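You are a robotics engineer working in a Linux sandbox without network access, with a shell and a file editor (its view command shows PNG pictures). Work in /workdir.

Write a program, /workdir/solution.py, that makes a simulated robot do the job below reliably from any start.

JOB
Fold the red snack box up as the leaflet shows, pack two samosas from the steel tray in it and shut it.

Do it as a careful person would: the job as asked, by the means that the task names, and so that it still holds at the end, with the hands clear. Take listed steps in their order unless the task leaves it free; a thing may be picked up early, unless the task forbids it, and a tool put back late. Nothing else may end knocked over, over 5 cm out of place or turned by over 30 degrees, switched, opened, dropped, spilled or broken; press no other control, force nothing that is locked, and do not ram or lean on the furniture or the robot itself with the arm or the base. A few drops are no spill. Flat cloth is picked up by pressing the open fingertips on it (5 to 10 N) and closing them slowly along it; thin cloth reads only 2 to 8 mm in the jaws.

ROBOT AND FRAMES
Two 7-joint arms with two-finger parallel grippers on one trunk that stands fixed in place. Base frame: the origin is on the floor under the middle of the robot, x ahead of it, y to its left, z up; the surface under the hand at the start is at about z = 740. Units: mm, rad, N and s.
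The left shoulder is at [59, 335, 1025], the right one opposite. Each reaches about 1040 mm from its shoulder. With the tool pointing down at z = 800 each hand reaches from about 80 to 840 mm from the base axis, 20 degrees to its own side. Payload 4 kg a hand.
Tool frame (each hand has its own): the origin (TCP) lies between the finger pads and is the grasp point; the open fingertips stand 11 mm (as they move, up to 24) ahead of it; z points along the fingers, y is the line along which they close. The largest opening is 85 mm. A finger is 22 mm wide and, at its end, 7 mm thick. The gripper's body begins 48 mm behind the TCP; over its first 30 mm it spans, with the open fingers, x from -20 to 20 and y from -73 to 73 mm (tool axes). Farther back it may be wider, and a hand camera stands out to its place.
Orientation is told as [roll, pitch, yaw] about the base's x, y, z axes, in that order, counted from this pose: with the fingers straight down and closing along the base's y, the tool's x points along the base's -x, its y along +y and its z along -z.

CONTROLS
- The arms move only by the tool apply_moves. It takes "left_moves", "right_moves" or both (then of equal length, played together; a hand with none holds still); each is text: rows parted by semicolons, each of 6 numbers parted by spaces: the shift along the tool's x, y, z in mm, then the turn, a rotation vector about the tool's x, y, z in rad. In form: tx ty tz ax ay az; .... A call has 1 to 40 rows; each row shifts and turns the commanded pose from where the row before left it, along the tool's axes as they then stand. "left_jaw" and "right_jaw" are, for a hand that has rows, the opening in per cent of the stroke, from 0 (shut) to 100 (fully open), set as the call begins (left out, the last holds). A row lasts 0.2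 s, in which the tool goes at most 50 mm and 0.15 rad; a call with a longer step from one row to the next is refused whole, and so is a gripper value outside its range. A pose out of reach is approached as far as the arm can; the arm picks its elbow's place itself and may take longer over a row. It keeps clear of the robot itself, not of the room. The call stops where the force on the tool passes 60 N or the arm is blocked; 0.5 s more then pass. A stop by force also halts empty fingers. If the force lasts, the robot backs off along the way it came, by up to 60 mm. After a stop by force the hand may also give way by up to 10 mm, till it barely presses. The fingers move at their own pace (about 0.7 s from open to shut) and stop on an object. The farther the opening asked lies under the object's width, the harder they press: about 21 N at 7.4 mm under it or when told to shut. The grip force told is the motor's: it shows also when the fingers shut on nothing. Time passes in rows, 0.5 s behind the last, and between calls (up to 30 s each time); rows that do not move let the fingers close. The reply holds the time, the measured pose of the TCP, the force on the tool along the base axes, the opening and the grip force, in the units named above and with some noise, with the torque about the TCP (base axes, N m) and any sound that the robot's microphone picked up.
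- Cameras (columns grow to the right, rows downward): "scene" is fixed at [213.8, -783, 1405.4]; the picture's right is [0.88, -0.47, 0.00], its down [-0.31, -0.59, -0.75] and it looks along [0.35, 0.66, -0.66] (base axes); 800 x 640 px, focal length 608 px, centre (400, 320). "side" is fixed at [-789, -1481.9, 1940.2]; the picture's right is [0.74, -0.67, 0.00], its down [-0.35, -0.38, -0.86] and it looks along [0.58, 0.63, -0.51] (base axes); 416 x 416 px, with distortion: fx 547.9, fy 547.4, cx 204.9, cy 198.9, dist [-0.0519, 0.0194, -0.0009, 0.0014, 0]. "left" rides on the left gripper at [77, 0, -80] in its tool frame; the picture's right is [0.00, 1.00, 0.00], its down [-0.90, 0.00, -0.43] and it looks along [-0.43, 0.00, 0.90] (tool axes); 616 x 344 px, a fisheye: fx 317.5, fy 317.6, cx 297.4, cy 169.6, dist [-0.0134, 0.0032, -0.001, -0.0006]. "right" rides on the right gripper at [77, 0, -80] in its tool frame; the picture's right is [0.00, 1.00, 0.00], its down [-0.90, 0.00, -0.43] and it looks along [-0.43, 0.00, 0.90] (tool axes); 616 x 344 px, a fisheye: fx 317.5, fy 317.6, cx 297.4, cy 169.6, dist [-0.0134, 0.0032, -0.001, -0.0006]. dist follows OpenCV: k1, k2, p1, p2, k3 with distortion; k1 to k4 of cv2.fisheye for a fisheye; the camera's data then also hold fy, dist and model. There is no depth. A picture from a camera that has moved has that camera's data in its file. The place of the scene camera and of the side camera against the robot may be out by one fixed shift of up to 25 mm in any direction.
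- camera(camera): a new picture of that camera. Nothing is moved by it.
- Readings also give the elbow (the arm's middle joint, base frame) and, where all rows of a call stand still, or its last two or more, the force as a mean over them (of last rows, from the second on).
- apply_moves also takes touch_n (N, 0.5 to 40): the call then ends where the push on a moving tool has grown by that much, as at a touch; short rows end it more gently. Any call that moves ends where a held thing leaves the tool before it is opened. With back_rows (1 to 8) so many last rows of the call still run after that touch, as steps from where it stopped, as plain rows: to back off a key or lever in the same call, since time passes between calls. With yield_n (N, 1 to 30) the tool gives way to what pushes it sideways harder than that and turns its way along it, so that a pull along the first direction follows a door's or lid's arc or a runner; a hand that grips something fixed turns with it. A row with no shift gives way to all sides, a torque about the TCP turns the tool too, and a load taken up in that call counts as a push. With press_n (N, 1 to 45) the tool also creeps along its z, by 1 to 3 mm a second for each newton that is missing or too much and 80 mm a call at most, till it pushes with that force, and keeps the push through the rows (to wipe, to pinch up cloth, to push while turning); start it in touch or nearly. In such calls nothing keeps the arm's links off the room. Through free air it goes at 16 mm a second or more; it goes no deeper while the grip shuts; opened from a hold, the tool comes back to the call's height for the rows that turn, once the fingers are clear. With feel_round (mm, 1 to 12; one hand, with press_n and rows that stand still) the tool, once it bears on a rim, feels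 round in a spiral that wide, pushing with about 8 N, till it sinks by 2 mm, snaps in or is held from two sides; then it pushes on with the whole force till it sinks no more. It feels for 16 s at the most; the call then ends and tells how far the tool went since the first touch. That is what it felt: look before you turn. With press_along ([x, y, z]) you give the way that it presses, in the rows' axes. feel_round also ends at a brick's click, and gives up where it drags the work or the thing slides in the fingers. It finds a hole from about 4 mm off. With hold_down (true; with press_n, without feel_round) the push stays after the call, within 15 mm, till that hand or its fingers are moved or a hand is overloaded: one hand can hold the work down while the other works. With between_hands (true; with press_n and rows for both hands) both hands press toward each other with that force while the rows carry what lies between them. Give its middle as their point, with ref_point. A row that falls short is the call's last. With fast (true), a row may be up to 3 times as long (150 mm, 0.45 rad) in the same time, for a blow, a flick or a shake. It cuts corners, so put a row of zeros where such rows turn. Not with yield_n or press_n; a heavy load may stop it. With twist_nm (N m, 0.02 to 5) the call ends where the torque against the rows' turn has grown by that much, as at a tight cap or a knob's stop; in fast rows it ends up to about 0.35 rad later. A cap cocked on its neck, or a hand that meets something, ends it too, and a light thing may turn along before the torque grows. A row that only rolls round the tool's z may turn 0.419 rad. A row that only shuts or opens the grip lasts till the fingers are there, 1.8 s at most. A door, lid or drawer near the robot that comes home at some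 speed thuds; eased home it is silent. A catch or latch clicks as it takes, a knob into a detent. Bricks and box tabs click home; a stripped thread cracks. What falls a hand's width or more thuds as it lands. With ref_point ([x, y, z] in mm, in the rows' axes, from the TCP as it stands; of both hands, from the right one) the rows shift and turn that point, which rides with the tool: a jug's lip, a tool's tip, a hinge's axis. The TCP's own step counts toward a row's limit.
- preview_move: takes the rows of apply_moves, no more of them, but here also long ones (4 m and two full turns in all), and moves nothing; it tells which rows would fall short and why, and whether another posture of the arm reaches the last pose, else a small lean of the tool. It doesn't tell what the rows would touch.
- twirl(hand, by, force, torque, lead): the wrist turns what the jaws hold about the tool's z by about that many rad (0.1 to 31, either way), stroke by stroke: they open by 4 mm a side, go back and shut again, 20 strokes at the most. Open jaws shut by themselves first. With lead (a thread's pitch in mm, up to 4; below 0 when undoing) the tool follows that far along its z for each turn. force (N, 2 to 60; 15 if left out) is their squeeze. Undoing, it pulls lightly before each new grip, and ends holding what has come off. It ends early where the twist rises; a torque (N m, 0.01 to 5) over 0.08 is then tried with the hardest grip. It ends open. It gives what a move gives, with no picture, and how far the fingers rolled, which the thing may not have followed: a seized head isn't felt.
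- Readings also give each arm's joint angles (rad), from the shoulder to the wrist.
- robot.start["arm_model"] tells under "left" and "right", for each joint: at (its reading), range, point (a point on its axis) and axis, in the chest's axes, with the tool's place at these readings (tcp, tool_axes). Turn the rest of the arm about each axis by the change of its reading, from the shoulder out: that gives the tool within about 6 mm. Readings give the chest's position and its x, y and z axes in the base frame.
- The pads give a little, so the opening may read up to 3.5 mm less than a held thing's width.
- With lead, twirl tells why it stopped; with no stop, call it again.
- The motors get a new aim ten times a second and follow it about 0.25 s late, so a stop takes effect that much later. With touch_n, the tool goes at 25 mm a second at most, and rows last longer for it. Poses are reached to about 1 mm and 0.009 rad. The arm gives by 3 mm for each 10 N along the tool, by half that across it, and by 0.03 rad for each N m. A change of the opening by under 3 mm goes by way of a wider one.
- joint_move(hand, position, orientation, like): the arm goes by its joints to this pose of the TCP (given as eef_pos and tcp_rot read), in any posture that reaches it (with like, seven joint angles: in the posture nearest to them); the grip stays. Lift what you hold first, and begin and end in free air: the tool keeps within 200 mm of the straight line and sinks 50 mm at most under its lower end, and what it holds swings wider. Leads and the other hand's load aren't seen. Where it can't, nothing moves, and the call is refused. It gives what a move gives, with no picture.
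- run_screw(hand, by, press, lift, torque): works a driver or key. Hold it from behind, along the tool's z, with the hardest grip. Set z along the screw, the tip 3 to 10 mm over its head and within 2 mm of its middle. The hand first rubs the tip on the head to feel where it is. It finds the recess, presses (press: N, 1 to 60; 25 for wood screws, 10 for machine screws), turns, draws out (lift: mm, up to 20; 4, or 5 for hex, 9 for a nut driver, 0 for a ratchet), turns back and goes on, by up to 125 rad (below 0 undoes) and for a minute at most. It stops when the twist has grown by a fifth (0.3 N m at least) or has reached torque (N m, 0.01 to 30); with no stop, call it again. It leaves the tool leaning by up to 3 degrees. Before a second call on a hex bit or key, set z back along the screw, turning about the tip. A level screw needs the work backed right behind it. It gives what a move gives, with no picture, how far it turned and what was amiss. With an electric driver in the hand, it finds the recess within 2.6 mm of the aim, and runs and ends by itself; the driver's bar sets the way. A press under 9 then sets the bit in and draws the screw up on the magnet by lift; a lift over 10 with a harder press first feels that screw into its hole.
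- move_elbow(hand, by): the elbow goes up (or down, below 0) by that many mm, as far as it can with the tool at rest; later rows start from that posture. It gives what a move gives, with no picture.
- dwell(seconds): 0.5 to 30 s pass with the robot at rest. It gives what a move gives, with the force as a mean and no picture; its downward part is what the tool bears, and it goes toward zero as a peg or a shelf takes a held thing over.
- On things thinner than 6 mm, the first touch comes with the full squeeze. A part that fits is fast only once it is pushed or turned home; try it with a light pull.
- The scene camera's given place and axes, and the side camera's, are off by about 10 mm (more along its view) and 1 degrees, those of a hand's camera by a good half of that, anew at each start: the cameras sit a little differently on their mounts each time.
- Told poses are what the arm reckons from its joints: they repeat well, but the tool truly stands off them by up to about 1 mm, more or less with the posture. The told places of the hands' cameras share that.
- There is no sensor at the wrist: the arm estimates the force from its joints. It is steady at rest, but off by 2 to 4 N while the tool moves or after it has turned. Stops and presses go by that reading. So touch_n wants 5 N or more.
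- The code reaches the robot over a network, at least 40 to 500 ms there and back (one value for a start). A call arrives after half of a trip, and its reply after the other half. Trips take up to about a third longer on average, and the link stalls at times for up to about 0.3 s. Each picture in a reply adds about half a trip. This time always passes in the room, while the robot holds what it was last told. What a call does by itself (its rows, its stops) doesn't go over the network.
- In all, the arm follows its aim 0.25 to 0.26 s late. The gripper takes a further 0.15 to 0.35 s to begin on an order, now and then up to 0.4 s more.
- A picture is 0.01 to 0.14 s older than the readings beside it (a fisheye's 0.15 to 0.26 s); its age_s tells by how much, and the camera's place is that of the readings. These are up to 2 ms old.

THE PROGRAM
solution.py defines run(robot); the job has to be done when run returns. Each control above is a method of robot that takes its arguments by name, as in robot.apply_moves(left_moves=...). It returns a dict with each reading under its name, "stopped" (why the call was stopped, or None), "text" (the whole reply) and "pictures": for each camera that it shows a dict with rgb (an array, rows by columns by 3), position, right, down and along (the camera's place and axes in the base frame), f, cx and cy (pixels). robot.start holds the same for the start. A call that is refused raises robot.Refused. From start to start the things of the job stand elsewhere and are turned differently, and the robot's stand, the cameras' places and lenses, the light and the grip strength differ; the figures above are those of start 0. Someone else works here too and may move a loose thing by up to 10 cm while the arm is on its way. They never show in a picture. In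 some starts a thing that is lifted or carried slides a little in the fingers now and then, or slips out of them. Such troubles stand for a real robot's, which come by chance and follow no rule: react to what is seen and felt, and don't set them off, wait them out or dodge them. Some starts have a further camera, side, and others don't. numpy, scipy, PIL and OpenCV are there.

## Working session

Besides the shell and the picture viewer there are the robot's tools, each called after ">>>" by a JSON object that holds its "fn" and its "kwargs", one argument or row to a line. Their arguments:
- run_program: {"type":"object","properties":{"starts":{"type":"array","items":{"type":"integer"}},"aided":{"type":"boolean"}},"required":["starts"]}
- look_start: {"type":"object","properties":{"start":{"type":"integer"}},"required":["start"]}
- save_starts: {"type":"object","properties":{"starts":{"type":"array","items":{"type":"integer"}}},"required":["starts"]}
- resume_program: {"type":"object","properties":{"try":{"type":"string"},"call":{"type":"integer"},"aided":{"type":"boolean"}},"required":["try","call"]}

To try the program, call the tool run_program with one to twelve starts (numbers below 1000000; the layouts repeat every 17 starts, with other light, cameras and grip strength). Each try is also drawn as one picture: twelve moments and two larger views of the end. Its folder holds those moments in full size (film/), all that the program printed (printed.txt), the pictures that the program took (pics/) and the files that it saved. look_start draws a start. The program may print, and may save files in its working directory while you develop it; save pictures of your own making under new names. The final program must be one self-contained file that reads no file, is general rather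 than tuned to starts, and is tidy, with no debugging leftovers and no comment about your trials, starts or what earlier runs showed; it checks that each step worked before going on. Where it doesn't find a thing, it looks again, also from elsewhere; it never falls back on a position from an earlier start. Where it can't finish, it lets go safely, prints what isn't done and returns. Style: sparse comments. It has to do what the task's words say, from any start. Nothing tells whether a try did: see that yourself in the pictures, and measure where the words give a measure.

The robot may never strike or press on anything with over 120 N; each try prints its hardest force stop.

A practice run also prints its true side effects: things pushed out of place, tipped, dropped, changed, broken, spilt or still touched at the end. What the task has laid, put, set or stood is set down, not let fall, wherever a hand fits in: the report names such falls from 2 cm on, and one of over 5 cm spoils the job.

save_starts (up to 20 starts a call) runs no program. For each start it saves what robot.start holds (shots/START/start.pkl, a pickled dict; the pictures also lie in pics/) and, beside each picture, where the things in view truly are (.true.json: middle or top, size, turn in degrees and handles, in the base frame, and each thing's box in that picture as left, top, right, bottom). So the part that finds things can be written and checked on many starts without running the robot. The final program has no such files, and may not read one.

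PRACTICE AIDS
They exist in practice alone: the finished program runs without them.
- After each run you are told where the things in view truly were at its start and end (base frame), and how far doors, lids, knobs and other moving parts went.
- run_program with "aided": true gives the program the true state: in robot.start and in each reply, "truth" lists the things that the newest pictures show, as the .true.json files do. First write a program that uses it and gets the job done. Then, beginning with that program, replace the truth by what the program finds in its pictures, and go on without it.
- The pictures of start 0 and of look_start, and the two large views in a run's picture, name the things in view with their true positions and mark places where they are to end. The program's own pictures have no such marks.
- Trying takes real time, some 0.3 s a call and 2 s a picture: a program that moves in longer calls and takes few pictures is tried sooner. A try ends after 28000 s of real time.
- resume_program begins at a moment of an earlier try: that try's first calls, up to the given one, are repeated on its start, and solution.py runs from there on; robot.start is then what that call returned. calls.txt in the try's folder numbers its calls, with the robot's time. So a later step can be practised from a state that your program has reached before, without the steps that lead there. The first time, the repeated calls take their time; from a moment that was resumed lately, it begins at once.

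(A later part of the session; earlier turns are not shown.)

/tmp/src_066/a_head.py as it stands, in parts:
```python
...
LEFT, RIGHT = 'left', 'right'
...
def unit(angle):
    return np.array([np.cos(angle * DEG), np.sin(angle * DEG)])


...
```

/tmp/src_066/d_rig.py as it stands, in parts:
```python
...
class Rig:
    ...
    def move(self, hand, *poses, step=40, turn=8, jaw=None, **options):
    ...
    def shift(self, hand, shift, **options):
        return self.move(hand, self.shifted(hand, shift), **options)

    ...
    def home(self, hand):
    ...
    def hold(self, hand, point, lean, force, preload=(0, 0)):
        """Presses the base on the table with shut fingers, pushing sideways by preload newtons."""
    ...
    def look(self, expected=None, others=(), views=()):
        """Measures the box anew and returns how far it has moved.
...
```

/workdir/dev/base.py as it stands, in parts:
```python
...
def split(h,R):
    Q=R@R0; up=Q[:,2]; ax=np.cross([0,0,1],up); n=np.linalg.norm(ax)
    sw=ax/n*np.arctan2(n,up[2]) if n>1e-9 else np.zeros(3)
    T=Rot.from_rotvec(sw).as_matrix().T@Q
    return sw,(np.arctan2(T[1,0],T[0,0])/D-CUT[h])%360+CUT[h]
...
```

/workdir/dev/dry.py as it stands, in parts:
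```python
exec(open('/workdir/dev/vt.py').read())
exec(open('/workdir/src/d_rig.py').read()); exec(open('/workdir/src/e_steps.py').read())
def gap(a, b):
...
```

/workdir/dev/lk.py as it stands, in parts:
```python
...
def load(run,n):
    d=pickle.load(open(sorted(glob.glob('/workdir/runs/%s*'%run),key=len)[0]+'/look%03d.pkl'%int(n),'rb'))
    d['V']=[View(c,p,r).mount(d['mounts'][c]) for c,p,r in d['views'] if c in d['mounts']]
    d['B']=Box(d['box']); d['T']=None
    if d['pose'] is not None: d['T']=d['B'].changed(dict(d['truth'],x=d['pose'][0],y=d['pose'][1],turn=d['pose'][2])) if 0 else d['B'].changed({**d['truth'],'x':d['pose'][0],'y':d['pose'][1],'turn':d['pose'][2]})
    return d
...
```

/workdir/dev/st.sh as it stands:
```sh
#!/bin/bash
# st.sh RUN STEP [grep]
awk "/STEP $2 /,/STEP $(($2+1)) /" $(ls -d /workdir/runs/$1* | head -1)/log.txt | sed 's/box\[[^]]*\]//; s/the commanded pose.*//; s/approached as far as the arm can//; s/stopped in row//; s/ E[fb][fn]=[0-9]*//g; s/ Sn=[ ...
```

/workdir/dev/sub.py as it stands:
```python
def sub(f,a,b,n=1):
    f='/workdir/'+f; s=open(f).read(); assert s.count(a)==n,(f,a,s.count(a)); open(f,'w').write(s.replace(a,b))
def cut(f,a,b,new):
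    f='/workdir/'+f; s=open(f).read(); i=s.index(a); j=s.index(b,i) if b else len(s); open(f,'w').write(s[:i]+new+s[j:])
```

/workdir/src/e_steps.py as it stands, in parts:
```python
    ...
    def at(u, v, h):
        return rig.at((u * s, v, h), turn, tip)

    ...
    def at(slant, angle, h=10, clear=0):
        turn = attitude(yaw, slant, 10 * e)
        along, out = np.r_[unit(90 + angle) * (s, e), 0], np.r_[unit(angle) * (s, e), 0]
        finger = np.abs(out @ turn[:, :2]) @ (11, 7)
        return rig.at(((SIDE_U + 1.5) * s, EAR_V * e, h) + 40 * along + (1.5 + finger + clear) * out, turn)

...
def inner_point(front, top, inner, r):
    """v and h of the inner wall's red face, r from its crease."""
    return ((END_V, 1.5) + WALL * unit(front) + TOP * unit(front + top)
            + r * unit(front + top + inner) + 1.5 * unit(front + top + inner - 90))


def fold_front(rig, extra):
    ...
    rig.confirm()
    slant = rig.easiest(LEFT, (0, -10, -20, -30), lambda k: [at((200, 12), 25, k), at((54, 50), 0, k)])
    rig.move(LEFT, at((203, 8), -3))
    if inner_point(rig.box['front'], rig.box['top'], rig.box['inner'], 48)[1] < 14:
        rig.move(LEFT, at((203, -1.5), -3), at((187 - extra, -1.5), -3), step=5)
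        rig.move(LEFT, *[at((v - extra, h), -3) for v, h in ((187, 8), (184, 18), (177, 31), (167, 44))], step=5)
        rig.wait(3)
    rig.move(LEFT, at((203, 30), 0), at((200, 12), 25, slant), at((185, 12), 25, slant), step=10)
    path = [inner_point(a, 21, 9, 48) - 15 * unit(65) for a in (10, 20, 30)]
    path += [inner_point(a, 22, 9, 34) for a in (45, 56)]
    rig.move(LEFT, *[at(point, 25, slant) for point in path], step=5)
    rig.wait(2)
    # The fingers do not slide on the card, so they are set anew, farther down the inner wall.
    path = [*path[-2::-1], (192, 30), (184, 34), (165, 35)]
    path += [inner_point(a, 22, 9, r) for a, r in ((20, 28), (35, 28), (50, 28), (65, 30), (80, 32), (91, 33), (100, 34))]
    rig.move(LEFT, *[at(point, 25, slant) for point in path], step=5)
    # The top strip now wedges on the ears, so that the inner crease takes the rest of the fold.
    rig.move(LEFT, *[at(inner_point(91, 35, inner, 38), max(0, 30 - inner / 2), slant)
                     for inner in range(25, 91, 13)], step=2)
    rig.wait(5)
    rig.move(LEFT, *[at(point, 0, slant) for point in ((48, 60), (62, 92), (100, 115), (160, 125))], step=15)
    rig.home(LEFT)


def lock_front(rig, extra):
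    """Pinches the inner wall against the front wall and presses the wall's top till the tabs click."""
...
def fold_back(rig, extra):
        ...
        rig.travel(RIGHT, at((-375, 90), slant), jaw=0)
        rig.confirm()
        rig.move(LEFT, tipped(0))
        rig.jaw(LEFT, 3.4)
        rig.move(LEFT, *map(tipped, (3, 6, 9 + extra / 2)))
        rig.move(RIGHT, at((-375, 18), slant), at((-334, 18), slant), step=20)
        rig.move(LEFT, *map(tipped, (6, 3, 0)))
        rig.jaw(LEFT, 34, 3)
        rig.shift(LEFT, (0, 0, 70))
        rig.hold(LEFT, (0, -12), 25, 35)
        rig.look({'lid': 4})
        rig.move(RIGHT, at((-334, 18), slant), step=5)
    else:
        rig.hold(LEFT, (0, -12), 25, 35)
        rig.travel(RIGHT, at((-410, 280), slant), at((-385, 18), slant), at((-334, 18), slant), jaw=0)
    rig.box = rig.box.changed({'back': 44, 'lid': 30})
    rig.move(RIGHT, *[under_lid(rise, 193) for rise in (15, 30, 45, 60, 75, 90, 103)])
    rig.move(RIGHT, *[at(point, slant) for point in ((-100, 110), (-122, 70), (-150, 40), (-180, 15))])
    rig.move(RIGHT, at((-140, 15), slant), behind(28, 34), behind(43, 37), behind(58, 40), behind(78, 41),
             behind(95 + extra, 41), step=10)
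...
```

```bash
cd /workdir && cat > /tmp/e2.py <<'EOF'
exec(open('/workdir/dev/sub.py').read())
sub('src/e_steps.py','''        rig.shift(LEFT, (0, 0, 70))
        rig.hold(LEFT, (0, -12), 25, 35)
        rig.look({'lid': 4})
''','''        rig.home(LEFT)
        rig.look({'lid': 4})
        rig.hold(LEFT, (0, -12), 25, 35)
''')
cut('src/e_steps.py','    path = [inner_point(a, 21, 9, 48) - 15','    # The top strip now wedges','''    path = [inner_point(a, 21, 9, 48) - 8 * unit(65) for a in (10, 20, 30)]
    path += [inner_point(a, 22, 9, 42) for a in range(45, 101, 11)]
    rig.move(LEFT, *[at(point, 25, slant) for point in path], step=5)
''')
sub('src/e_steps.py','inner_point(91, 35, inner, 38)','inner_point(91, 35, inner, 43)')
EOF
python3 /tmp/e2.py; ./mk.py 8; for s in 363 382 400; do echo == $s; dev/st.sh 067_start$s 7 100 | grep -vE 'retreat|travel' | cut -d' ' -f2- | head -48; done | cut -c1-90 | head -70
```

```text
== 363
7 call 184 lock the front wall t=397
lock_front:876 l[-48. 185. 111.] F[-2.  2.  0.] o50   
#188  err[-0.7  0.2  0.1] Sf=82(81)(95) F=50 T=33(55) I=33(10) sup 0.78/147
lock_front:878 l[-48. 170.  53.] F[ 0.  0. -2.] o50   
lock_front:879 l[-48.  74.  46.] F[-1.  1.  1.] o50 I=14 T=65 F=90 Sf=82  
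pinch:860 l[-49.  75.  39.] F[-2.  4.  3.] o45 I=17 T=82 F=86 Sf=88  
pinch:860 l[-49.  75.  36.] F[-3.  2.  2.] o40 I=18 T=88 F=90 Sf=89  
pinch:860 l[-48.  76.  34.] F[-1.  0.  2.] o37 I=19 T=96 F=89 Sf=90   2 (left hand): the h
pinch:860 l[-48.  76.  33.] F[-2.  1.  4.] o37 F=90  
pinch:860 l[-48.  78.  29.] F[-1.  2.  6.] o31 I=33 T=98  
pinch:860 l[-48.  80.  27.] F[-1.  1.  5.] o27 I=44  
pinch:860 l[-48.  83.  24.] F[-1.  2.  5.] o21 I=57  
pinch:860 l[-48.  83.  24.] F[-1.  1.  7.] o20 I=60  
pinch:860 l[-48.  84.  24.] F[-3. -0. 10.] o19 I=63 T=96 F=89  
shut:864 l[-48.  84.  25.] F[-2.  1. 14.] o19   
pinch:860 l[-48.  79.  27.] F[-2.  2.  0.] o32 I=52 T=84 F=87 Sf=88  
pinch:860 l[-47.  76.  35.] F[-0.  5. -1.] o42 I=42 T=72 F=85 Sf=87  
pinch:860 l[-48.  86.  37.] F[-2. -3.  2.] o42 I=47 T=69 F=84  
pinch:860 l[-48.  88.  34.] F[-0. -5.  3.] o42 I=56 T=70 F=85 Sf=88  
pinch:860 l[-48.  87.  29.] F[-0. -6. -0.] o32 I=68 T=76 F=87 Sf=89  
pinch:860 l[-48.  90.  25.] F[ 1. -5. -2.] o27 I=76 T=87 F=89  
lock_front:885 l[-48.  91.  25.] F[ 0. -4. -1.] o27   
pinch:860 l[-48.  83.  31.] F[-0. -0.  1.] o36 I=54 T=77 F=86  
pinch:860 l[-48.  78.  31.] F[-1.  4.  2.] o37 I=52 T=74  
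pinch:860 l[-48.  79.  28.] F[-0.  3.  2.] o31 I=61 T=76 F=87  
pinch:860 l[-48.  81.  24.] F[-1.  0.  2.] o28 I=67 T=79  
pinch:860 l[-48.  84.  22.] F[-2.  2.  4.] o21 I=75 T=84  
pinch:860 l[-49.  84.  20.] F[-0.  1.  0.] o18 I=77 T=86   2 (left hand): the held thing l
pinch:860 l[-49.  84.  20.] F[-2.  1. -2.] o19   
pinch:860 l[-49.  85.  20.] F[-2. -1.  0.] o18 I=80 T=85  
shut:864 l[-48.  85.  21.] F[-4.  0.  6.] o18 I=82 T=84  
<run_path>.Blocked: the inner wall jams
#229 * err[-0.4 -0.7 -0. ] Sf=82(80) F=49 T=50(57) I=56(47) sup 0.92/690
7
lock_front:876 l[-49. 185. 114.] F[-1.  1. -1.] o45   
#237  err[-1.1  0.4  0.3] Sf=82(80) F=50 T=50(57) I=57(47) sup 0.82/159
lock_front:878 l[-48. 159.  59.] F[-1.  0. -1.] o45   
lock_front:879 l[-47.  75.  42.] F[-1.  4.  5.] o46 I=46 T=53 F=86 Sf=84  
pinch:860 l[-47.  76.  36.] F[ 1. -0.  0.] o42 I=54 T=59 Sf=85   2 (left hand): the held t
pinch:860 l[-47.  76.  36.] F[1. 3. 0.] o42   
pinch:860 l[-47.  77.  32.] F[1. 3. 1.] o37 I=60 T=64 F=86 Sf=86  
pinch:860 l[-48.  79.  28.] F[0. 2. 2.] o32 I=69 T=66 Sf=87  
pinch:860 l[-48.  82.  26.] F[-1.  5.  4.] o24 I=79 T=71 F=88 Sf=88  
pinch:860 l[-48.  83.  23.] F[0. 2. 2.] o22 I=80 T=76  
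pinch:860 l[-48.  84.  21.] F[ 1.  1. -1.] o18 I=83 T=81   2 (left hand): the held thing l
pinch:860 l[-48.  84.  21.] F[-1.  0.  0.] o18   
pinch:860 l[-48.  85.  20.] F[-0. -2.  2.] o17 I=87  
shut:864 l[-48.  86.  21.] F[-2. -0.  6.] o15 I=93 T=77  
== 382
7 call 185 lock the front wall t=406
lock_front:876 l[-48. 185. 111.] F[ 0. -0.  1.] o50   
#189  err[-1.   0.3  0.3] Sf=82(81)(89) F=49 T=36(50) I=32(18) sup 0.74/140
lock_front:878 l[-49. 169.  53.] F[ 1.  1. -0.] o50   
lock_front:879 l[-49.  74.  46.] F[1. 1. 3.] o51 F=90 T=58 I=22  
pinch:860 l[-48.  74.  41.] F[0. 2. 2.] o46 Sf=86 F=91 T=64 I=28  
pinch:860 l[-48.  73.  42.] F[-1.  4.  8.] o44 Sf=86 T=63 I=35  
pinch:860 l[-48.  76.  35.] F[0. 1. 1.] o36 Sf=88 T=82 I=32   2 (left hand): the held thin
pinch:860 l[-48.  76.  34.] F[-0.  0.  4.] o38 F=89 T=86 I=30  
pinch:860 l[-48.  78.  31.] F[0. 0. 4.] o34 Sf=90 F=88 T=94 I=33  
pinch:860 l[-48.  80.  29.] F[-1.  2.  7.] o29 T=97 I=40  
pinch:860 l[-48.  82.  27.] F[-1.  1.  6.] o24 T=97 I=50  
pinch:860 l[-48.  84.  25.] F[-0.  1.  7.] o20 I=61  
pinch:860 l[-48.  84.  24.] F[ 0. -2.  6.] o19 I=62  
shut:864 l[-48.  84.  26.] F[-1.  1.  9.] o19   
pinch:860 l[-48.  78.  28.] F[ 3.  2. -1.] o33 Sf=89 F=87 T=85 I=48  
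pinch:860 l[-49.  75.  36.] F[ 1.  4. -2.] o42 Sf=87 T=72 I=40  
pinch:860 l[-49.  86.  39.] F[-0. -4.  2.] o42 Sf=86 F=84 T=69 I=43  
pinch:860 l[-49.  86.  37.] F[ 0. -3.  5.] o38 F=85 T=66 I=56  
pinch:860 l[-49.  86.  33.] F[ 0. -7.  5.] o33 Sf=88 F=86 T=70 I=65  
```

>>> {"fn": "run_program", "kwargs": {
  "starts": [363,423,400,305,175],
  "aided": true
}}

```text
start 363: the program ran to its end; ended at 522 s after 251 calls; force stops 0; side effects: snack box is still touched; picture: runs/068_start363/film.png
truly, at the start (base frame, mm): red snack box middle [481.0, -151.0, 741.0], turned 161.0 degrees; samosa middle [358.0, 136.0, 753.0], turned -32.0 degrees; red snack box inside top [480.0, -152.0, 743.0], turned 161.0 degrees; samosa middle [416.0, 195.0, 753.0], turned 128.0 degrees; red snack box inner wall middle [537.0, 12.0, 741.0], turned to -0.0 degrees (shut 90.0, open 0.0); steel tray middle [388.0, 165.0, 745.0], turned -44.0 degrees; red snack box wall top middle [528.0, -14.0, 741.0], turned to -0.0 degrees (shut 90.0, open 0.0); red snack box front wall middle [519.0, -41.0, 741.0], turned to -0.0 degrees (shut 90.0, open 0.0); red snack box right front ear middle [405.0, 0.0, 741.0], turned to -0.0 degrees (shut 90.0, open 0.0); red snack box back wall middle [443.0, -261.0, 741.0], turned to -0.0 degrees (shut 90.0, open 0.0); red snack box right side middle [366.0, -111.0, 741.0], turned to 0.0 degrees (shut 90.0, open 0.0); red snack box right back ear middle [329.0, -221.0, 741.0], turned to 0.0 degrees (shut 90.0, open 0.0); red snack box left front ear middle [634.0, -79.0, 741.0], turned to -0.0 degrees (shut 90.0, open 0.0); red baby t-shirt middle [723.0, 317.0, 760.0], its own corners (two of the hem, then the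 upper outer ends) [[679.0, 338.0, 741.0], [711.0, 335.0, 742.0], [661.0, 348.0, 743.0], [754.0, 263.0, 741.0]], the middle of its top edge [730.0, 386.0, 742.0], 28% lying open; red snack box left side middle [596.0, -190.0, 741.0], turned to 0.0 degrees (shut 90.0, open 0.0); red snack box left back ear middle [558.0, -299.0, 741.0], turned to 0.0 degrees (shut 90.0, open 0.0)
truly, at the end (base frame, mm): red snack box middle [475.0, -147.0, 741.0], turned 170.0 degrees; samosa middle [358.0, 136.0, 753.0], turned -32.0 degrees; red snack box inside top [475.0, -148.0, 743.0], turned 170.0 degrees; samosa middle [416.0, 195.0, 753.0], turned 128.0 degrees; red snack box inner wall middle [491.0, -63.0, 766.0], turned to 89.5 degrees (shut 90.0, open 0.0); red snack box front wall middle [492.0, -56.0, 766.0], turned to 89.4 degrees (shut 90.0, open 0.0); red snack box wall top middle [491.0, -59.0, 791.0], turned to 89.7 degrees (shut 90.0, open 0.0); red snack box right side middle [380.0, -129.0, 766.0], turned to 89.5 degrees (shut 90.0, open 0.0); red snack box left side middle [571.0, -164.0, 766.0], turned to 89.5 degrees (shut 90.0, open 0.0); red snack box back wall middle [456.0, -254.0, 759.0], turned to 44.6 degrees (shut 90.0, open 0.0); red snack box right back ear middle [392.0, -219.0, 766.0], turned to 94.7 degrees (shut 90.0, open 0.0); red snack box left back ear middle [528.0, -246.0, 766.0], turned to 89.2 degrees (shut 90.0, open 0.0); red snack box right front ear middle [425.0, -47.0, 766.0], turned to 89.6 degrees (shut 90.0, open 0.0); red snack box left front ear middle [558.0, -72.0, 766.0], turned to 89.6 degrees (shut 90.0, open 0.0); red snack box lid flap middle [444.0, -319.0, 963.0], turned to 0.9 degrees (shut 90.0, open 0.0); red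 snack box lid middle [449.0, -293.0, 860.0], turned to 30.6 degrees (shut 90.0, open 0.0)
truly, parts that move: red snack box inner wall turns from 90 (shut) to 0 (open) degrees: -0 at the start, -0 to 122.1 on the way, 89.5 at the end; red snack box wall top turns from 90 (shut) to 0 (open) degrees: -0 at the start, -0 to 92.6 on the way, 89.7 at the end; red snack box front wall turns from 90 (shut) to 0 (open) degrees: -0 at the start, -0.1 to 91.8 on the way, 89.4 at the end; red snack box right front ear turns from 90 (shut) to 0 (open) degrees: -0 at the start, -12.5 to 134 on the way, 89.6 at the end; red snack box back wall turns from 90 (shut) to 0 (open) degrees: -0 at the start, -2.1 to 90.5 on the way, 44.6 at the end; red snack box right side turns from 90 (shut) to 0 (open) degrees: 0 at the start, 0 to 140.5 on the way, 89.5 at the end; red snack box right back ear turns from 90 (shut) to 0 (open) degrees: 0 at the start, -12.5 to 163 on the way, 94.7 at the end; red snack box left front ear turns from 90 (shut) to 0 (open) degrees: -0 at the start, -7.9 to 137.8 on the way, 89.6 at the end
The box is folded, holds two samosas and is shut.

start 423: the program ran to its end; ended at 557 s after 268 calls; force stops 0; side effects: snack box is still touched; picture: runs/068_start423/film.png
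truly, at the start (base frame, mm): red snack box middle [436.0, -215.0, 741.0], turned 169.0 degrees; samosa middle [322.0, 201.0, 753.0], turned -152.0 degrees; red snack box inside top [436.0, -217.0, 743.0], turned 169.0 degrees; samosa middle [370.0, 133.0, 753.0], turned 48.0 degrees; red snack box inner wall middle [468.0, -47.0, 741.0], turned to 0.0 degrees (shut 90.0, open 0.0); red snack box back wall middle [415.0, -330.0, 741.0], turned to -0.0 degrees (shut 90.0, open 0.0); red snack box wall top middle [463.0, -74.0, 741.0], turned to -0.0 degrees (shut 90.0, open 0.0); red baby t-shirt middle [673.0, 267.0, 760.0], its own corners (two of the hem, then the upper outer ends) [[629.0, 288.0, 741.0], [661.0, 285.0, 742.0], [611.0, 298.0, 743.0], [704.0, 213.0, 741.0]], the middle of its top edge [680.0, 336.0, 742.0], 28% lying open; red snack box left side middle [555.0, -238.0, 741.0], turned to 0.0 degrees (shut 90.0, open 0.0); steel tray middle [347.0, 169.0, 745.0], turned 36.0 degrees; red snack box left back ear middle [534.0, -351.0, 741.0], turned to 0.0 degrees (shut 90.0, open 0.0); red snack box front wall middle [458.0, -101.0, 741.0], turned to -0.0 degrees (shut 90.0, open 0.0); red snack box left front ear middle [577.0, -122.0, 741.0], turned to -0.0 degrees (shut 90.0, open 0.0); red snack box right side middle [317.0, -193.0, 741.0], turned to 0.0 degrees (shut 90.0, open 0.0); leaflet middle [756.0, -115.0, 873.0], turned -76.0 degrees; red snack box right back ear middle [296.0, -307.0, 741.0], turned to 0.0 degrees (shut 90.0, open 0.0)
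truly, at the end (base frame, mm): red snack box middle [447.0, -220.0, 741.0], turned 173.0 degrees; samosa middle [322.0, 201.0, 753.0], turned -152.0 degrees; red snack box inside top [447.0, -222.0, 743.0], turned 173.0 degrees; samosa middle [370.0, 133.0, 753.0], turned 48.0 degrees; red snack box inner wall middle [457.0, -136.0, 766.0], turned to 87.7 degrees (shut 90.0, open 0.0); red snack box front wall middle [458.0, -129.0, 766.0], turned to 89.4 degrees (shut 90.0, open 0.0); red snack box wall top middle [458.0, -132.0, 790.0], turned to 91.5 degrees (shut 90.0, open 0.0); red snack box right side middle [351.0, -208.0, 766.0], turned to 89.7 degrees (shut 90.0, open 0.0); red snack box left side middle [543.0, -232.0, 766.0], turned to 89.6 degrees (shut 90.0, open 0.0); red snack box back wall middle [433.0, -328.0, 759.0], turned to 44.4 degrees (shut 90.0, open 0.0); red snack box right back ear middle [367.0, -297.0, 766.0], turned to 93.6 degrees (shut 90.0, open 0.0); red snack box left back ear middle [504.0, -317.0, 766.0], turned to 88.8 degrees (shut 90.0, open 0.0); red snack box right front ear middle [391.0, -124.0, 766.0], turned to 89.6 degrees (shut 90.0, open 0.0); red snack box left front ear middle [525.0, -141.0, 766.0], turned to 89.6 degrees (shut 90.0, open 0.0); red snack box lid flap middle [426.0, -383.0, 965.0], turned to 0.9 degrees (shut 90.0, open 0.0); red snack box lid middle [429.0, -363.0, 861.0], turned to 34.2 degrees (shut 90.0, open 0.0)
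truly, parts that move: red snack box inner wall turns from 90 (shut) to 0 (open) degrees: 0 at the start, 0 to 121.8 on the way, 87.7 at the end; red snack box back wall turns from 90 (shut) to 0 (open) degrees: -0 at the start, -2.1 to 90.6 on the way, 44.4 at the end; red snack box wall top turns from 90 (shut) to 0 (open) degrees: -0 at the start, -0 to 94.8 on the way, 91.5 at the end; red snack box left side turns from 90 (shut) to 0 (open) degrees: 0 at the start, 0 to 138.5 on the way, 89.6 at the end; red snack box left back ear turns from 90 (shut) to 0 (open) degrees: 0 at the start, -8.1 to 152.9 on the way, 88.8 at the end; red snack box front wall turns from 90 (shut) to 0 (open) degrees: -0 at the start, -0.1 to 91.8 on the way, 89.4 at the end; red snack box left front ear turns from 90 (shut) to 0 (open) degrees: -0 at the start, -8.1 to 136.5 on the way, 89.6 at the end; red snack box right side turns from 90 (shut) to 0 (open) degrees: 0 at the start, 0 to 140.8 on the way, 89.7 at the end
retry roll the front wall (3,)
The box is folded, holds two samosas and is shut.

start 400: the program ran to its end; ended at 617 s after 267 calls; force stops 0; side effects: snack box is still touched; picture: runs/068_start400/film.png
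truly, at the start (base frame, mm): red snack box middle [591.0, -158.0, 741.0], turned -158.0 degrees; samosa middle [465.0, 135.0, 753.0], turned -68.0 degrees; red snack box inside top [592.0, -160.0, 743.0], turned -158.0 degrees; samosa middle [537.0, 176.0, 753.0], turned 132.0 degrees; steel tray middle [499.0, 156.0, 745.0], turned 120.0 degrees; red snack box right back ear middle [521.0, -310.0, 741.0], turned to 0.0 degrees (shut 90.0, open 0.0); red snack box right side middle [479.0, -203.0, 741.0], turned to 0.0 degrees (shut 90.0, open 0.0); red snack box inner wall middle [528.0, 1.0, 741.0], turned to 0.0 degrees (shut 90.0, open 0.0); red snack box right lid wing middle [573.0, -413.0, 741.0], turned to 0.0 degrees (shut 90.0, open 0.0); red snack box back wall middle [634.0, -266.0, 741.0], turned to -0.0 degrees (shut 90.0, open 0.0); red snack box wall top middle [538.0, -24.0, 741.0], turned to -0.0 degrees (shut 90.0, open 0.0); red snack box right front ear middle [435.0, -94.0, 741.0], turned to -0.0 degrees (shut 90.0, open 0.0); red snack box front wall middle [548.0, -50.0, 741.0], turned to -0.0 degrees (shut 90.0, open 0.0); red snack box left front ear middle [661.0, -4.0, 741.0], turned to -0.0 degrees (shut 90.0, open 0.0); red snack box lid middle [675.0, -370.0, 741.0], turned to 0.0 degrees (shut 90.0, open 0.0); red baby t-shirt middle [823.0, 267.0, 760.0], its own corners (two of the hem, then the upper outer ends) [[779.0, 289.0, 741.0], [811.0, 285.0, 742.0], [761.0, 298.0, 743.0], [854.0, 213.0, 741.0]], the middle of its top edge [830.0, 336.0, 742.0], 28% lying open
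truly, at the end (base frame, mm): red snack box middle [504.0, -178.0, 741.0], turned 179.0 degrees; samosa middle [465.0, 135.0, 753.0], turned -68.0 degrees; red snack box inside top [504.0, -179.0, 743.0], turned 179.0 degrees; samosa middle [537.0, 176.0, 753.0], turned 132.0 degrees; red snack box inner wall middle [505.0, -93.0, 766.0], turned to 87.9 degrees (shut 90.0, open 0.0); red snack box right side middle [408.0, -176.0, 766.0], turned to 89.7 degrees (shut 90.0, open 0.0); red snack box front wall middle [506.0, -86.0, 766.0], turned to 89.4 degrees (shut 90.0, open 0.0); red snack box wall top middle [505.0, -89.0, 790.0], turned to 91.3 degrees (shut 90.0, open 0.0); red snack box left side middle [601.0, -179.0, 766.0], turned to 89.7 degrees (shut 90.0, open 0.0); red snack box back wall middle [503.0, -287.0, 759.0], turned to 44.6 degrees (shut 90.0, open 0.0); red snack box right back ear middle [434.0, -265.0, 766.0], turned to 90.4 degrees (shut 90.0, open 0.0); red snack box left back ear middle [572.0, -266.0, 766.0], turned to 90.7 degrees (shut 90.0, open 0.0); red snack box right front ear middle [438.0, -88.0, 766.0], turned to 89.6 degrees (shut 90.0, open 0.0); red snack box left front ear middle [573.0, -90.0, 766.0], turned to 89.6 degrees (shut 90.0, open 0.0); red snack box lid flap middle [502.0, -350.0, 963.0], turned to 1.0 degrees (shut 90.0, open 0.0); red snack box lid middle [502.0, -325.0, 860.0], turned to 31.5 degrees (shut 90.0, open 0.0)
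truly, parts that move: red snack box right back ear turns from 90 (shut) to 0 (open) degrees: 0 at the start, -17.7 to 154.9 on the way, 90.4 at the end; red snack box right side turns from 90 (shut) to 0 (open) degrees: 0 at the start, 0 to 142.5 on the way, 89.7 at the end; red snack box inner wall turns from 90 (shut) to 0 (open) degrees: 0 at the start, 0 to 123.1 on the way, 87.9 at the end; red snack box right lid wing turns from 90 (shut) to 0 (open) degrees: 0 at the start, 0 to 0 on the way, -0 at the end; red snack box back wall turns from 90 (shut) to 0 (open) degrees: -0 at the start, -2.2 to 90.5 on the way, 44.6 at the end; red snack box wall top turns from 90 (shut) to 0 (open) degrees: -0 at the start, -0 to 94.9 on the way, 91.3 at the end; red snack box right front ear turns from 90 (shut) to 0 (open) degrees: -0 at the start, -17.8 to 134.7 on the way, 89.6 at the end; red snack box front wall turns from 90 (shut) to 0 (open) degrees: -0 at the start, -0.1 to 90.9 on the way, 89.4 at the end
retry roll the front wall (3,)
The box is folded, holds two samosas and is shut.

start 305: the program ran to its end; ended at 542 s after 250 calls; force stops 0; side effects: snack box is still touched; picture: runs/068_start305/film.png
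truly, at the start (base frame, mm): red snack box middle [426.0, -112.0, 741.0], turned -164.0 degrees; samosa middle [417.0, 172.0, 753.0], turned 30.0 degrees; red snack box inside top [426.0, -113.0, 743.0], turned -164.0 degrees; samosa middle [393.0, 252.0, 753.0], turned -170.0 degrees; red snack box left back ear middle [574.0, -190.0, 741.0], turned to 0.0 degrees (shut 90.0, open 0.0); red snack box back wall middle [457.0, -224.0, 741.0], turned to -0.0 degrees (shut 90.0, open 0.0); red snack box left side middle [542.0, -79.0, 741.0], turned to 0.0 degrees (shut 90.0, open 0.0); leaflet middle [734.0, -87.0, 873.0], turned -90.0 degrees; red snack box left lid wing middle [596.0, -303.0, 741.0], turned to 0.0 degrees (shut 90.0, open 0.0); red snack box lid middle [488.0, -330.0, 741.0], turned to 0.0 degrees (shut 90.0, open 0.0); steel tray middle [406.0, 213.0, 745.0], turned 18.0 degrees; red snack box right back ear middle [341.0, -256.0, 741.0], turned to 0.0 degrees (shut 90.0, open 0.0); red snack box right side middle [309.0, -145.0, 741.0], turned to 0.0 degrees (shut 90.0, open 0.0); red snack box left front ear middle [510.0, 34.0, 741.0], turned to -0.0 degrees (shut 90.0, open 0.0); red snack box front wall middle [394.0, 0.0, 741.0], turned to -0.0 degrees (shut 90.0, open 0.0); red snack box right lid wing middle [382.0, -364.0, 741.0], turned to 0.0 degrees (shut 90.0, open 0.0)
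truly, at the end (base frame, mm): red snack box middle [419.0, -114.0, 741.0], turned -177.0 degrees; samosa middle [418.0, 168.0, 753.0], turned 30.0 degrees; red snack box inside top [419.0, -115.0, 743.0], turned -177.0 degrees; samosa middle [394.0, 247.0, 753.0], turned -170.0 degrees; red snack box inner wall middle [414.0, -29.0, 766.0], turned to 88.8 degrees (shut 90.0, open 0.0); red snack box right side middle [322.0, -119.0, 766.0], turned to 89.7 degrees (shut 90.0, open 0.0); red snack box front wall middle [413.0, -22.0, 766.0], turned to 89.4 degrees (shut 90.0, open 0.0); red snack box wall top middle [414.0, -25.0, 791.0], turned to 90.4 degrees (shut 90.0, open 0.0); red snack box left side middle [515.0, -108.0, 766.0], turned to 89.6 degrees (shut 90.0, open 0.0); red snack box back wall middle [426.0, -223.0, 759.0], turned to 44.7 degrees (shut 90.0, open 0.0); red snack box right back ear middle [355.0, -205.0, 766.0], turned to 92.0 degrees (shut 90.0, open 0.0); red snack box left back ear middle [493.0, -198.0, 766.0], turned to 89.3 degrees (shut 90.0, open 0.0); red snack box right front ear middle [346.0, -29.0, 766.0], turned to 89.6 degrees (shut 90.0, open 0.0); red snack box left front ear middle [481.0, -21.0, 766.0], turned to 89.6 degrees (shut 90.0, open 0.0); red snack box lid flap middle [430.0, -290.0, 962.0], turned to 1.0 degrees (shut 90.0, open 0.0); red snack box lid middle [428.0, -263.0, 859.0], turned to 30.2 degrees (shut 90.0, open 0.0)
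truly, parts that move: red snack box left back ear turns from 90 (shut) to 0 (open) degrees: 0 at the start, -10.2 to 153 on the way, 89.3 at the end; red snack box back wall turns from 90 (shut) to 0 (open) degrees: -0 at the start, -2.2 to 90.5 on the way, 44.7 at the end; red snack box left side turns from 90 (shut) to 0 (open) degrees: 0 at the start, 0 to 139.5 on the way, 89.6 at the end; red snack box left lid wing turns from 90 (shut) to 0 (open) degrees: 0 at the start, 0 to 0 on the way, 0 at the end; red snack box lid turns from 90 (shut) to 0 (open) degrees: 0 at the start, -1.1 to 61.9 on the way, 30.2 at the end; red snack box right back ear turns from 90 (shut) to 0 (open) degrees: 0 at the start, -10.4 to 158.1 on the way, 92 at the end; red snack box right side turns from 90 (shut) to 0 (open) degrees: 0 at the start, -0.1 to 139.5 on the way, 89.7 at the end; red snack box left front ear turns from 90 (shut) to 0 (open) degrees: -0 at the start, -10.2 to 135.8 on the way, 89.6 at the end
The box is folded, holds two samosas and is shut.

start 175: the program ran to its end; ended at 530 s after 252 calls; force stops 0; side effects: snack box is still touched; picture: runs/068_start175/film.png
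truly, at the start (base frame, mm): red snack box middle [408.0, -256.0, 741.0], turned 165.0 degrees; samosa middle [335.0, 89.0, 753.0], turned -44.0 degrees; red snack box inside top [407.0, -258.0, 743.0], turned 165.0 degrees; samosa middle [385.0, 155.0, 753.0], turned 156.0 degrees; steel tray middle [358.0, 122.0, 745.0], turned 144.0 degrees; red snack box left back ear middle [496.0, -399.0, 741.0], turned to 0.0 degrees (shut 90.0, open 0.0); red snack box inner wall middle [451.0, -90.0, 741.0], turned to 0.0 degrees (shut 90.0, open 0.0); red snack box left lid wing middle [457.0, -508.0, 741.0], turned to 0.0 degrees (shut 90.0, open 0.0); red snack box right front ear middle [321.0, -112.0, 741.0], turned to -0.0 degrees (shut 90.0, open 0.0); red snack box back wall middle [378.0, -369.0, 741.0], turned to -0.0 degrees (shut 90.0, open 0.0); red snack box wall top middle [444.0, -117.0, 741.0], turned to -0.0 degrees (shut 90.0, open 0.0); red snack box left side middle [525.0, -287.0, 741.0], turned to 0.0 degrees (shut 90.0, open 0.0); red snack box lid middle [350.0, -476.0, 741.0], turned to 0.0 degrees (shut 90.0, open 0.0); red snack box front wall middle [437.0, -144.0, 741.0], turned to -0.0 degrees (shut 90.0, open 0.0); red snack box right back ear middle [262.0, -338.0, 741.0], turned to 0.0 degrees (shut 90.0, open 0.0); red snack box lid flap middle [323.0, -579.0, 741.0], turned to 0.0 degrees (shut 90.0, open 0.0)
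truly, at the end (base frame, mm): red snack box middle [447.0, -270.0, 741.0], turned 175.0 degrees; samosa middle [335.0, 89.0, 753.0], turned -44.0 degrees; red snack box inside top [447.0, -272.0, 743.0], turned 175.0 degrees; samosa middle [385.0, 155.0, 753.0], turned 156.0 degrees; red snack box inner wall middle [454.0, -186.0, 766.0], turned to 87.8 degrees (shut 90.0, open 0.0); red snack box left side middle [544.0, -278.0, 766.0], turned to 89.6 degrees (shut 90.0, open 0.0); red snack box front wall middle [455.0, -179.0, 766.0], turned to 89.4 degrees (shut 90.0, open 0.0); red snack box wall top middle [455.0, -182.0, 790.0], turned to 91.3 degrees (shut 90.0, open 0.0); red snack box right side middle [351.0, -262.0, 766.0], turned to 89.7 degrees (shut 90.0, open 0.0); red snack box back wall middle [438.0, -379.0, 759.0], turned to 45.0 degrees (shut 90.0, open 0.0); red snack box right back ear middle [371.0, -351.0, 766.0], turned to 93.6 degrees (shut 90.0, open 0.0); red snack box left back ear middle [509.0, -364.0, 766.0], turned to 90.5 degrees (shut 90.0, open 0.0); red snack box left front ear middle [522.0, -188.0, 766.0], turned to 89.6 degrees (shut 90.0, open 0.0); red snack box right front ear middle [387.0, -177.0, 766.0], turned to 89.6 degrees (shut 90.0, open 0.0); red snack box lid flap middle [433.0, -441.0, 964.0], turned to 1.0 degrees (shut 90.0, open 0.0); red snack box lid middle [435.0, -416.0, 860.0], turned to 31.6 degrees (shut 90.0, open 0.0)
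truly, parts that move: red snack box left back ear turns from 90 (shut) to 0 (open) degrees: 0 at the start, -7.9 to 155.7 on the way, 90.5 at the end; red snack box inner wall turns from 90 (shut) to 0 (open) degrees: 0 at the start, 0 to 118.9 on the way, 87.8 at the end; red snack box left lid wing turns from 90 (shut) to 0 (open) degrees: 0 at the start, 0 to 0 on the way, 0 at the end; red snack box right front ear turns from 90 (shut) to 0 (open) degrees: -0 at the start, -16.6 to 133 on the way, 89.6 at the end; red snack box back wall turns from 90 (shut) to 0 (open) degrees: -0 at the start, -0.8 to 90.6 on the way, 45 at the end; red snack box wall top turns from 90 (shut) to 0 (open) degrees: -0 at the start, -0 to 94.7 on the way, 91.3 at the end; red snack box left side turns from 90 (shut) to 0 (open) degrees: 0 at the start, 0 to 138.4 on the way, 89.6 at the end; red snack box lid turns from 90 (shut) to 0 (open) degrees: 0 at the start, -1 to 62.6 on the way, 31.6 at the end
The box is folded, holds two samosas and is shut.
```

```bash
cd /workdir; for s in 363 423 400 305 175; do echo == $s; dev/st.sh 068_start$s 6 110 | grep -E 'fold_front|LOOK|RETRY' | tail -n +7 | cut -d' ' -f2-; dev/st.sh 068_start$s 8 130 | grep 'LOOK' | sed -n 2p; done; grep -n 'r=42\|22, 9, 42\|inner, 43' src/e_steps.py
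```

```text
== 363
fold_front:828 l[  1. 196.  10.] F[-2.  6.  1.] o0 I=3 T=15 F=-0  
fold_front:831 l[ 0. 61. 86.] F[-2.  2.  1.] o0 I=12 T=31 F=92 Sf=77  
fold_front:833 l[ 1. 55. 42.] F[ 2. -2.  6.] o0 I=81 T=35 F=90 Sf=83  
fold_front:835 l[ 1. 57. 35.] F[ 1. -0.  4.] o0 I=90 T=39 Sf=84  
fold_front:836 l[ -0. 168. 126.] F[ 0. -1. -1.] o0 I=51 T=20 F=51 Sf=81  
#181 * err[-0.5 -0.4  0.2] Sf=82(81) F=51 T=41(20) I=24(51) sup 0.82/281
LOOK #233 * err[-1.1 -0.8  0.3] Sf=89(89)(95) F=89 T=85(90) I=95(89) B=0(4) Lid=11(4) sup 0.83/184
== 423
fold_front:828 l[ -1. 198.   9.] F[-2. 11.  2.] o0 I=5 T=15 F=-0  
fold_front:831 l[-1. 60. 85.] F[ 3.  2. -2.] o0 T=16  
fold_front:833 l[-1. 59. 31.] F[ 2. -1.  0.] o0   
fold_front:835 l[-1. 58. 32.] F[ 3. -1.  0.] o0   
fold_front:836 l[ -1. 168. 126.] F[ 2. -2. -0.] o0   
#168 * err[-0.  -0.5 -0.1] Sf=78(89)(94) T=14 I=0(5) sup 0.92/382
6
fold_front:820 l[  0. 210.  99.] F[ 2. -1.  1.] o0   
#172  err[-0.1 -0.6 -0.2] Sf=78(89)(94) F=3(0) T=14 I=0(5) sup 0.94/211
fold_front:823 l[  0. 210.   9.] F[ 2.  0. -1.] o0   
fold_front:828 l[  1. 199.   9.] F[ 0. 14.  4.] o0 T=15  
fold_front:831 l[ 1. 61. 86.] F[3. 4. 1.] o0 I=13 T=30 F=92  
fold_front:833 l[ 1. 52. 49.] F[ 1. -3. 23.] o0 I=80 T=23 Sf=82  
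fold_front:835 l[ 0. 57. 35.] F[ 4. -0.  4.] o0 I=91 T=39 Sf=84 F=89  
fold_front:836 l[ -0. 167. 126.] F[ 4.  2. -0.] o0 I=51 T=20 Sf=81 F=52  
#185 * err[ 0.2  0.4 -0.2] Sf=82(81)(94) F=51 T=34(20) I=33(51) sup 0.86/308
LOOK #250 * err[-0.7 -0.2 -0. ] Sf=89(88)(94) F=89 T=85(92) I=95(88) B=0(4) Lid=11(4) sup 0.84/186
== 400
fold_front:828 l[ -1. 199.  10.] F[-3. 12.  5.] o0 I=4 T=20 F=-0  
fold_front:831 l[ 0. 60. 85.] F[-1.  0. -0.] o0 I=2 T=18  
fold_front:833 l[ 1. 59. 32.] F[ 1. -0.  1.] o0   
fold_front:835 l[ 0. 59. 32.] F[0. 1. 0.] o0   
fold_front:836 l[ -1. 168. 126.] F[-0.  1.  0.] o0   
#181 * err[ 0.6 -2.1  0.3] Sf=79(91)(90) F=3(-0) T=14(18) sup 0.84/361
6
fold_front:820 l[ -0. 211. 101.] F[-0.  0.  0.] o0   
#185  err[ 1.2 -2.1  0.1] Sf=79(91)(90) F=4(-0) T=15(18) sup 0.68/163
fold_front:823 l[  1. 210.  10.] F[-2.  1.  0.] o0   
fold_front:828 l[  0. 200.  10.] F[-1. 15.  6.] o0 T=17  
fold_front:831 l[ 0. 60. 86.] F[-0. -0.  3.] o0 I=12 T=36 F=90  
fold_front:833 l[ 1. 56. 40.] F[-1. -1.  9.] o0 I=89 T=31 Sf=83  
fold_front:835 l[ 0. 58. 35.] F[ 1. -1.  4.] o0 I=94 T=35 Sf=84  
fold_front:836 l[ -0. 167. 126.] F[ 1. -0. -0.] o0 I=53 T=20 F=51 Sf=81  
#198 * err[ 1.  -1.4  0.3] Sf=82(82)(90) F=50 T=30(20) I=41(53) sup 0.82/304
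LOOK #249 * err[-0.3 -1.7  0.5] Sf=89(90) F=89 T=85(91) I=95(88) B=-0(4) Lid=11(4) sup 0.70/175
== 305
fold_front:828 l[ -0. 199.  10.] F[-2. 13.  3.] o0 F=-0 I=4 T=16  
fold_front:831 l[-0. 61. 85.] F[-0.  2.  1.] o0 Sf=78 F=92 I=11 T=32  
fold_front:833 l[ 0. 54. 42.] F[-3. -0. 14.] o0 Sf=82 F=91 I=93 T=23  
fold_front:835 l[ 0. 56. 35.] F[-1. -1.  4.] o0 Sf=84 I=98 T=31  
fold_front:836 l[ -0. 167. 126.] F[-2.  0. -1.] o0 Sf=82 F=51 I=56 T=17  
#181 * err[-0.7 -0.4 -0.3] Sf=82(81)(92) F=50 T=20(17) I=52(56) sup 0.80/298
LOOK #232 * err[-1.6 -1.1 -0.5] Sf=89(89) F=89 T=85(90) I=95(89) B=0(4) Lid=11(4) sup 0.80/203
== 175
fold_front:828 l[ -0. 196.   9.] F[-2.  9.  1.] o0 I=0 T=15 F=-0  
fold_front:831 l[-0. 61. 85.] F[-0.  3.  1.] o0 I=9 T=33 F=92  
fold_front:833 l[ 0. 51. 51.] F[-1. -7. 22.] o0 I=53 T=43 Sf=84  
fold_front:835 l[-0. 57. 35.] F[ 1. -1.  4.] o0 I=64 T=65 Sf=87 F=89  
fold_front:836 l[ -1. 168. 125.] F[-0. -1. -1.] o0 I=33 T=33 Sf=81 F=52  
#181 * err[ 1.4 -0.6  0.3] Sf=82(82) F=52 T=34 I=31(33) sup 0.80/300
LOOK #234 * err[ 0.7 -1.5  0.3] Sf=89(94) F=89 T=85(91) I=95(88) B=0(4) Lid=11(4) sup 0.75/183
89:    path += [inner_point(a, 22, 9, 42) for a in range(45, 101, 11)]
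92:    rig.move(LEFT, *[at(inner_point(91, 35, inner, 43), max(0, 30 - inner / 2), slant)
```

```bash
cd /workdir && cat > /tmp/e3.py <<'EOF'
exec(open('/workdir/dev/sub.py').read())
sub('src/e_steps.py',"path = [inner_point(a, 21, 9, 48) - 8 * unit(65) for a in (10, 20, 30)]",
"path = [inner_point(a, 21, 9, 48) - overlap * unit(65) for a, overlap in ((10, 15), (20, 13), (30, 10))]")
EOF
python3 /tmp/e3.py; cat > dev/moved.py <<'EOF'
import sys,glob,pickle,numpy as np
for run in sorted(glob.glob('/workdir/runs/%s*'%sys.argv[1])):
    last={}; out=[]
    for f in sorted(glob.glob(run+'/look*.pkl')):
        d=pickle.load(open(f,'rb'))
        for t in d['other']:
            if t['name']=='samosa' or 'centre' not in t: continue
            c=np.array(t['centre'],float)
            if t['name'] in last and np.linalg.norm(c-last[t['name']][0])>1.5: out.append('%s %s->%s %s'%(t['name'],last[t['name']][1],f[-7:-4],(c-last[t['name']][0]).round()))
            last[t['name']]=c,f[-7:-4]
    if out: print(run.split('/')[-1],out)
EOF
python3 dev/moved.py 06
```

```text
063_start16 ['steel tray 170->194 [ 1. -5.  0.]', 'steel tray 194->218 [ 1. -5.  0.]']
066_start103 ['leaflet 035->043 [4. 2. 0.]']
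068_start305 ['steel tray 165->185 [ 1. -4.  0.]']
```

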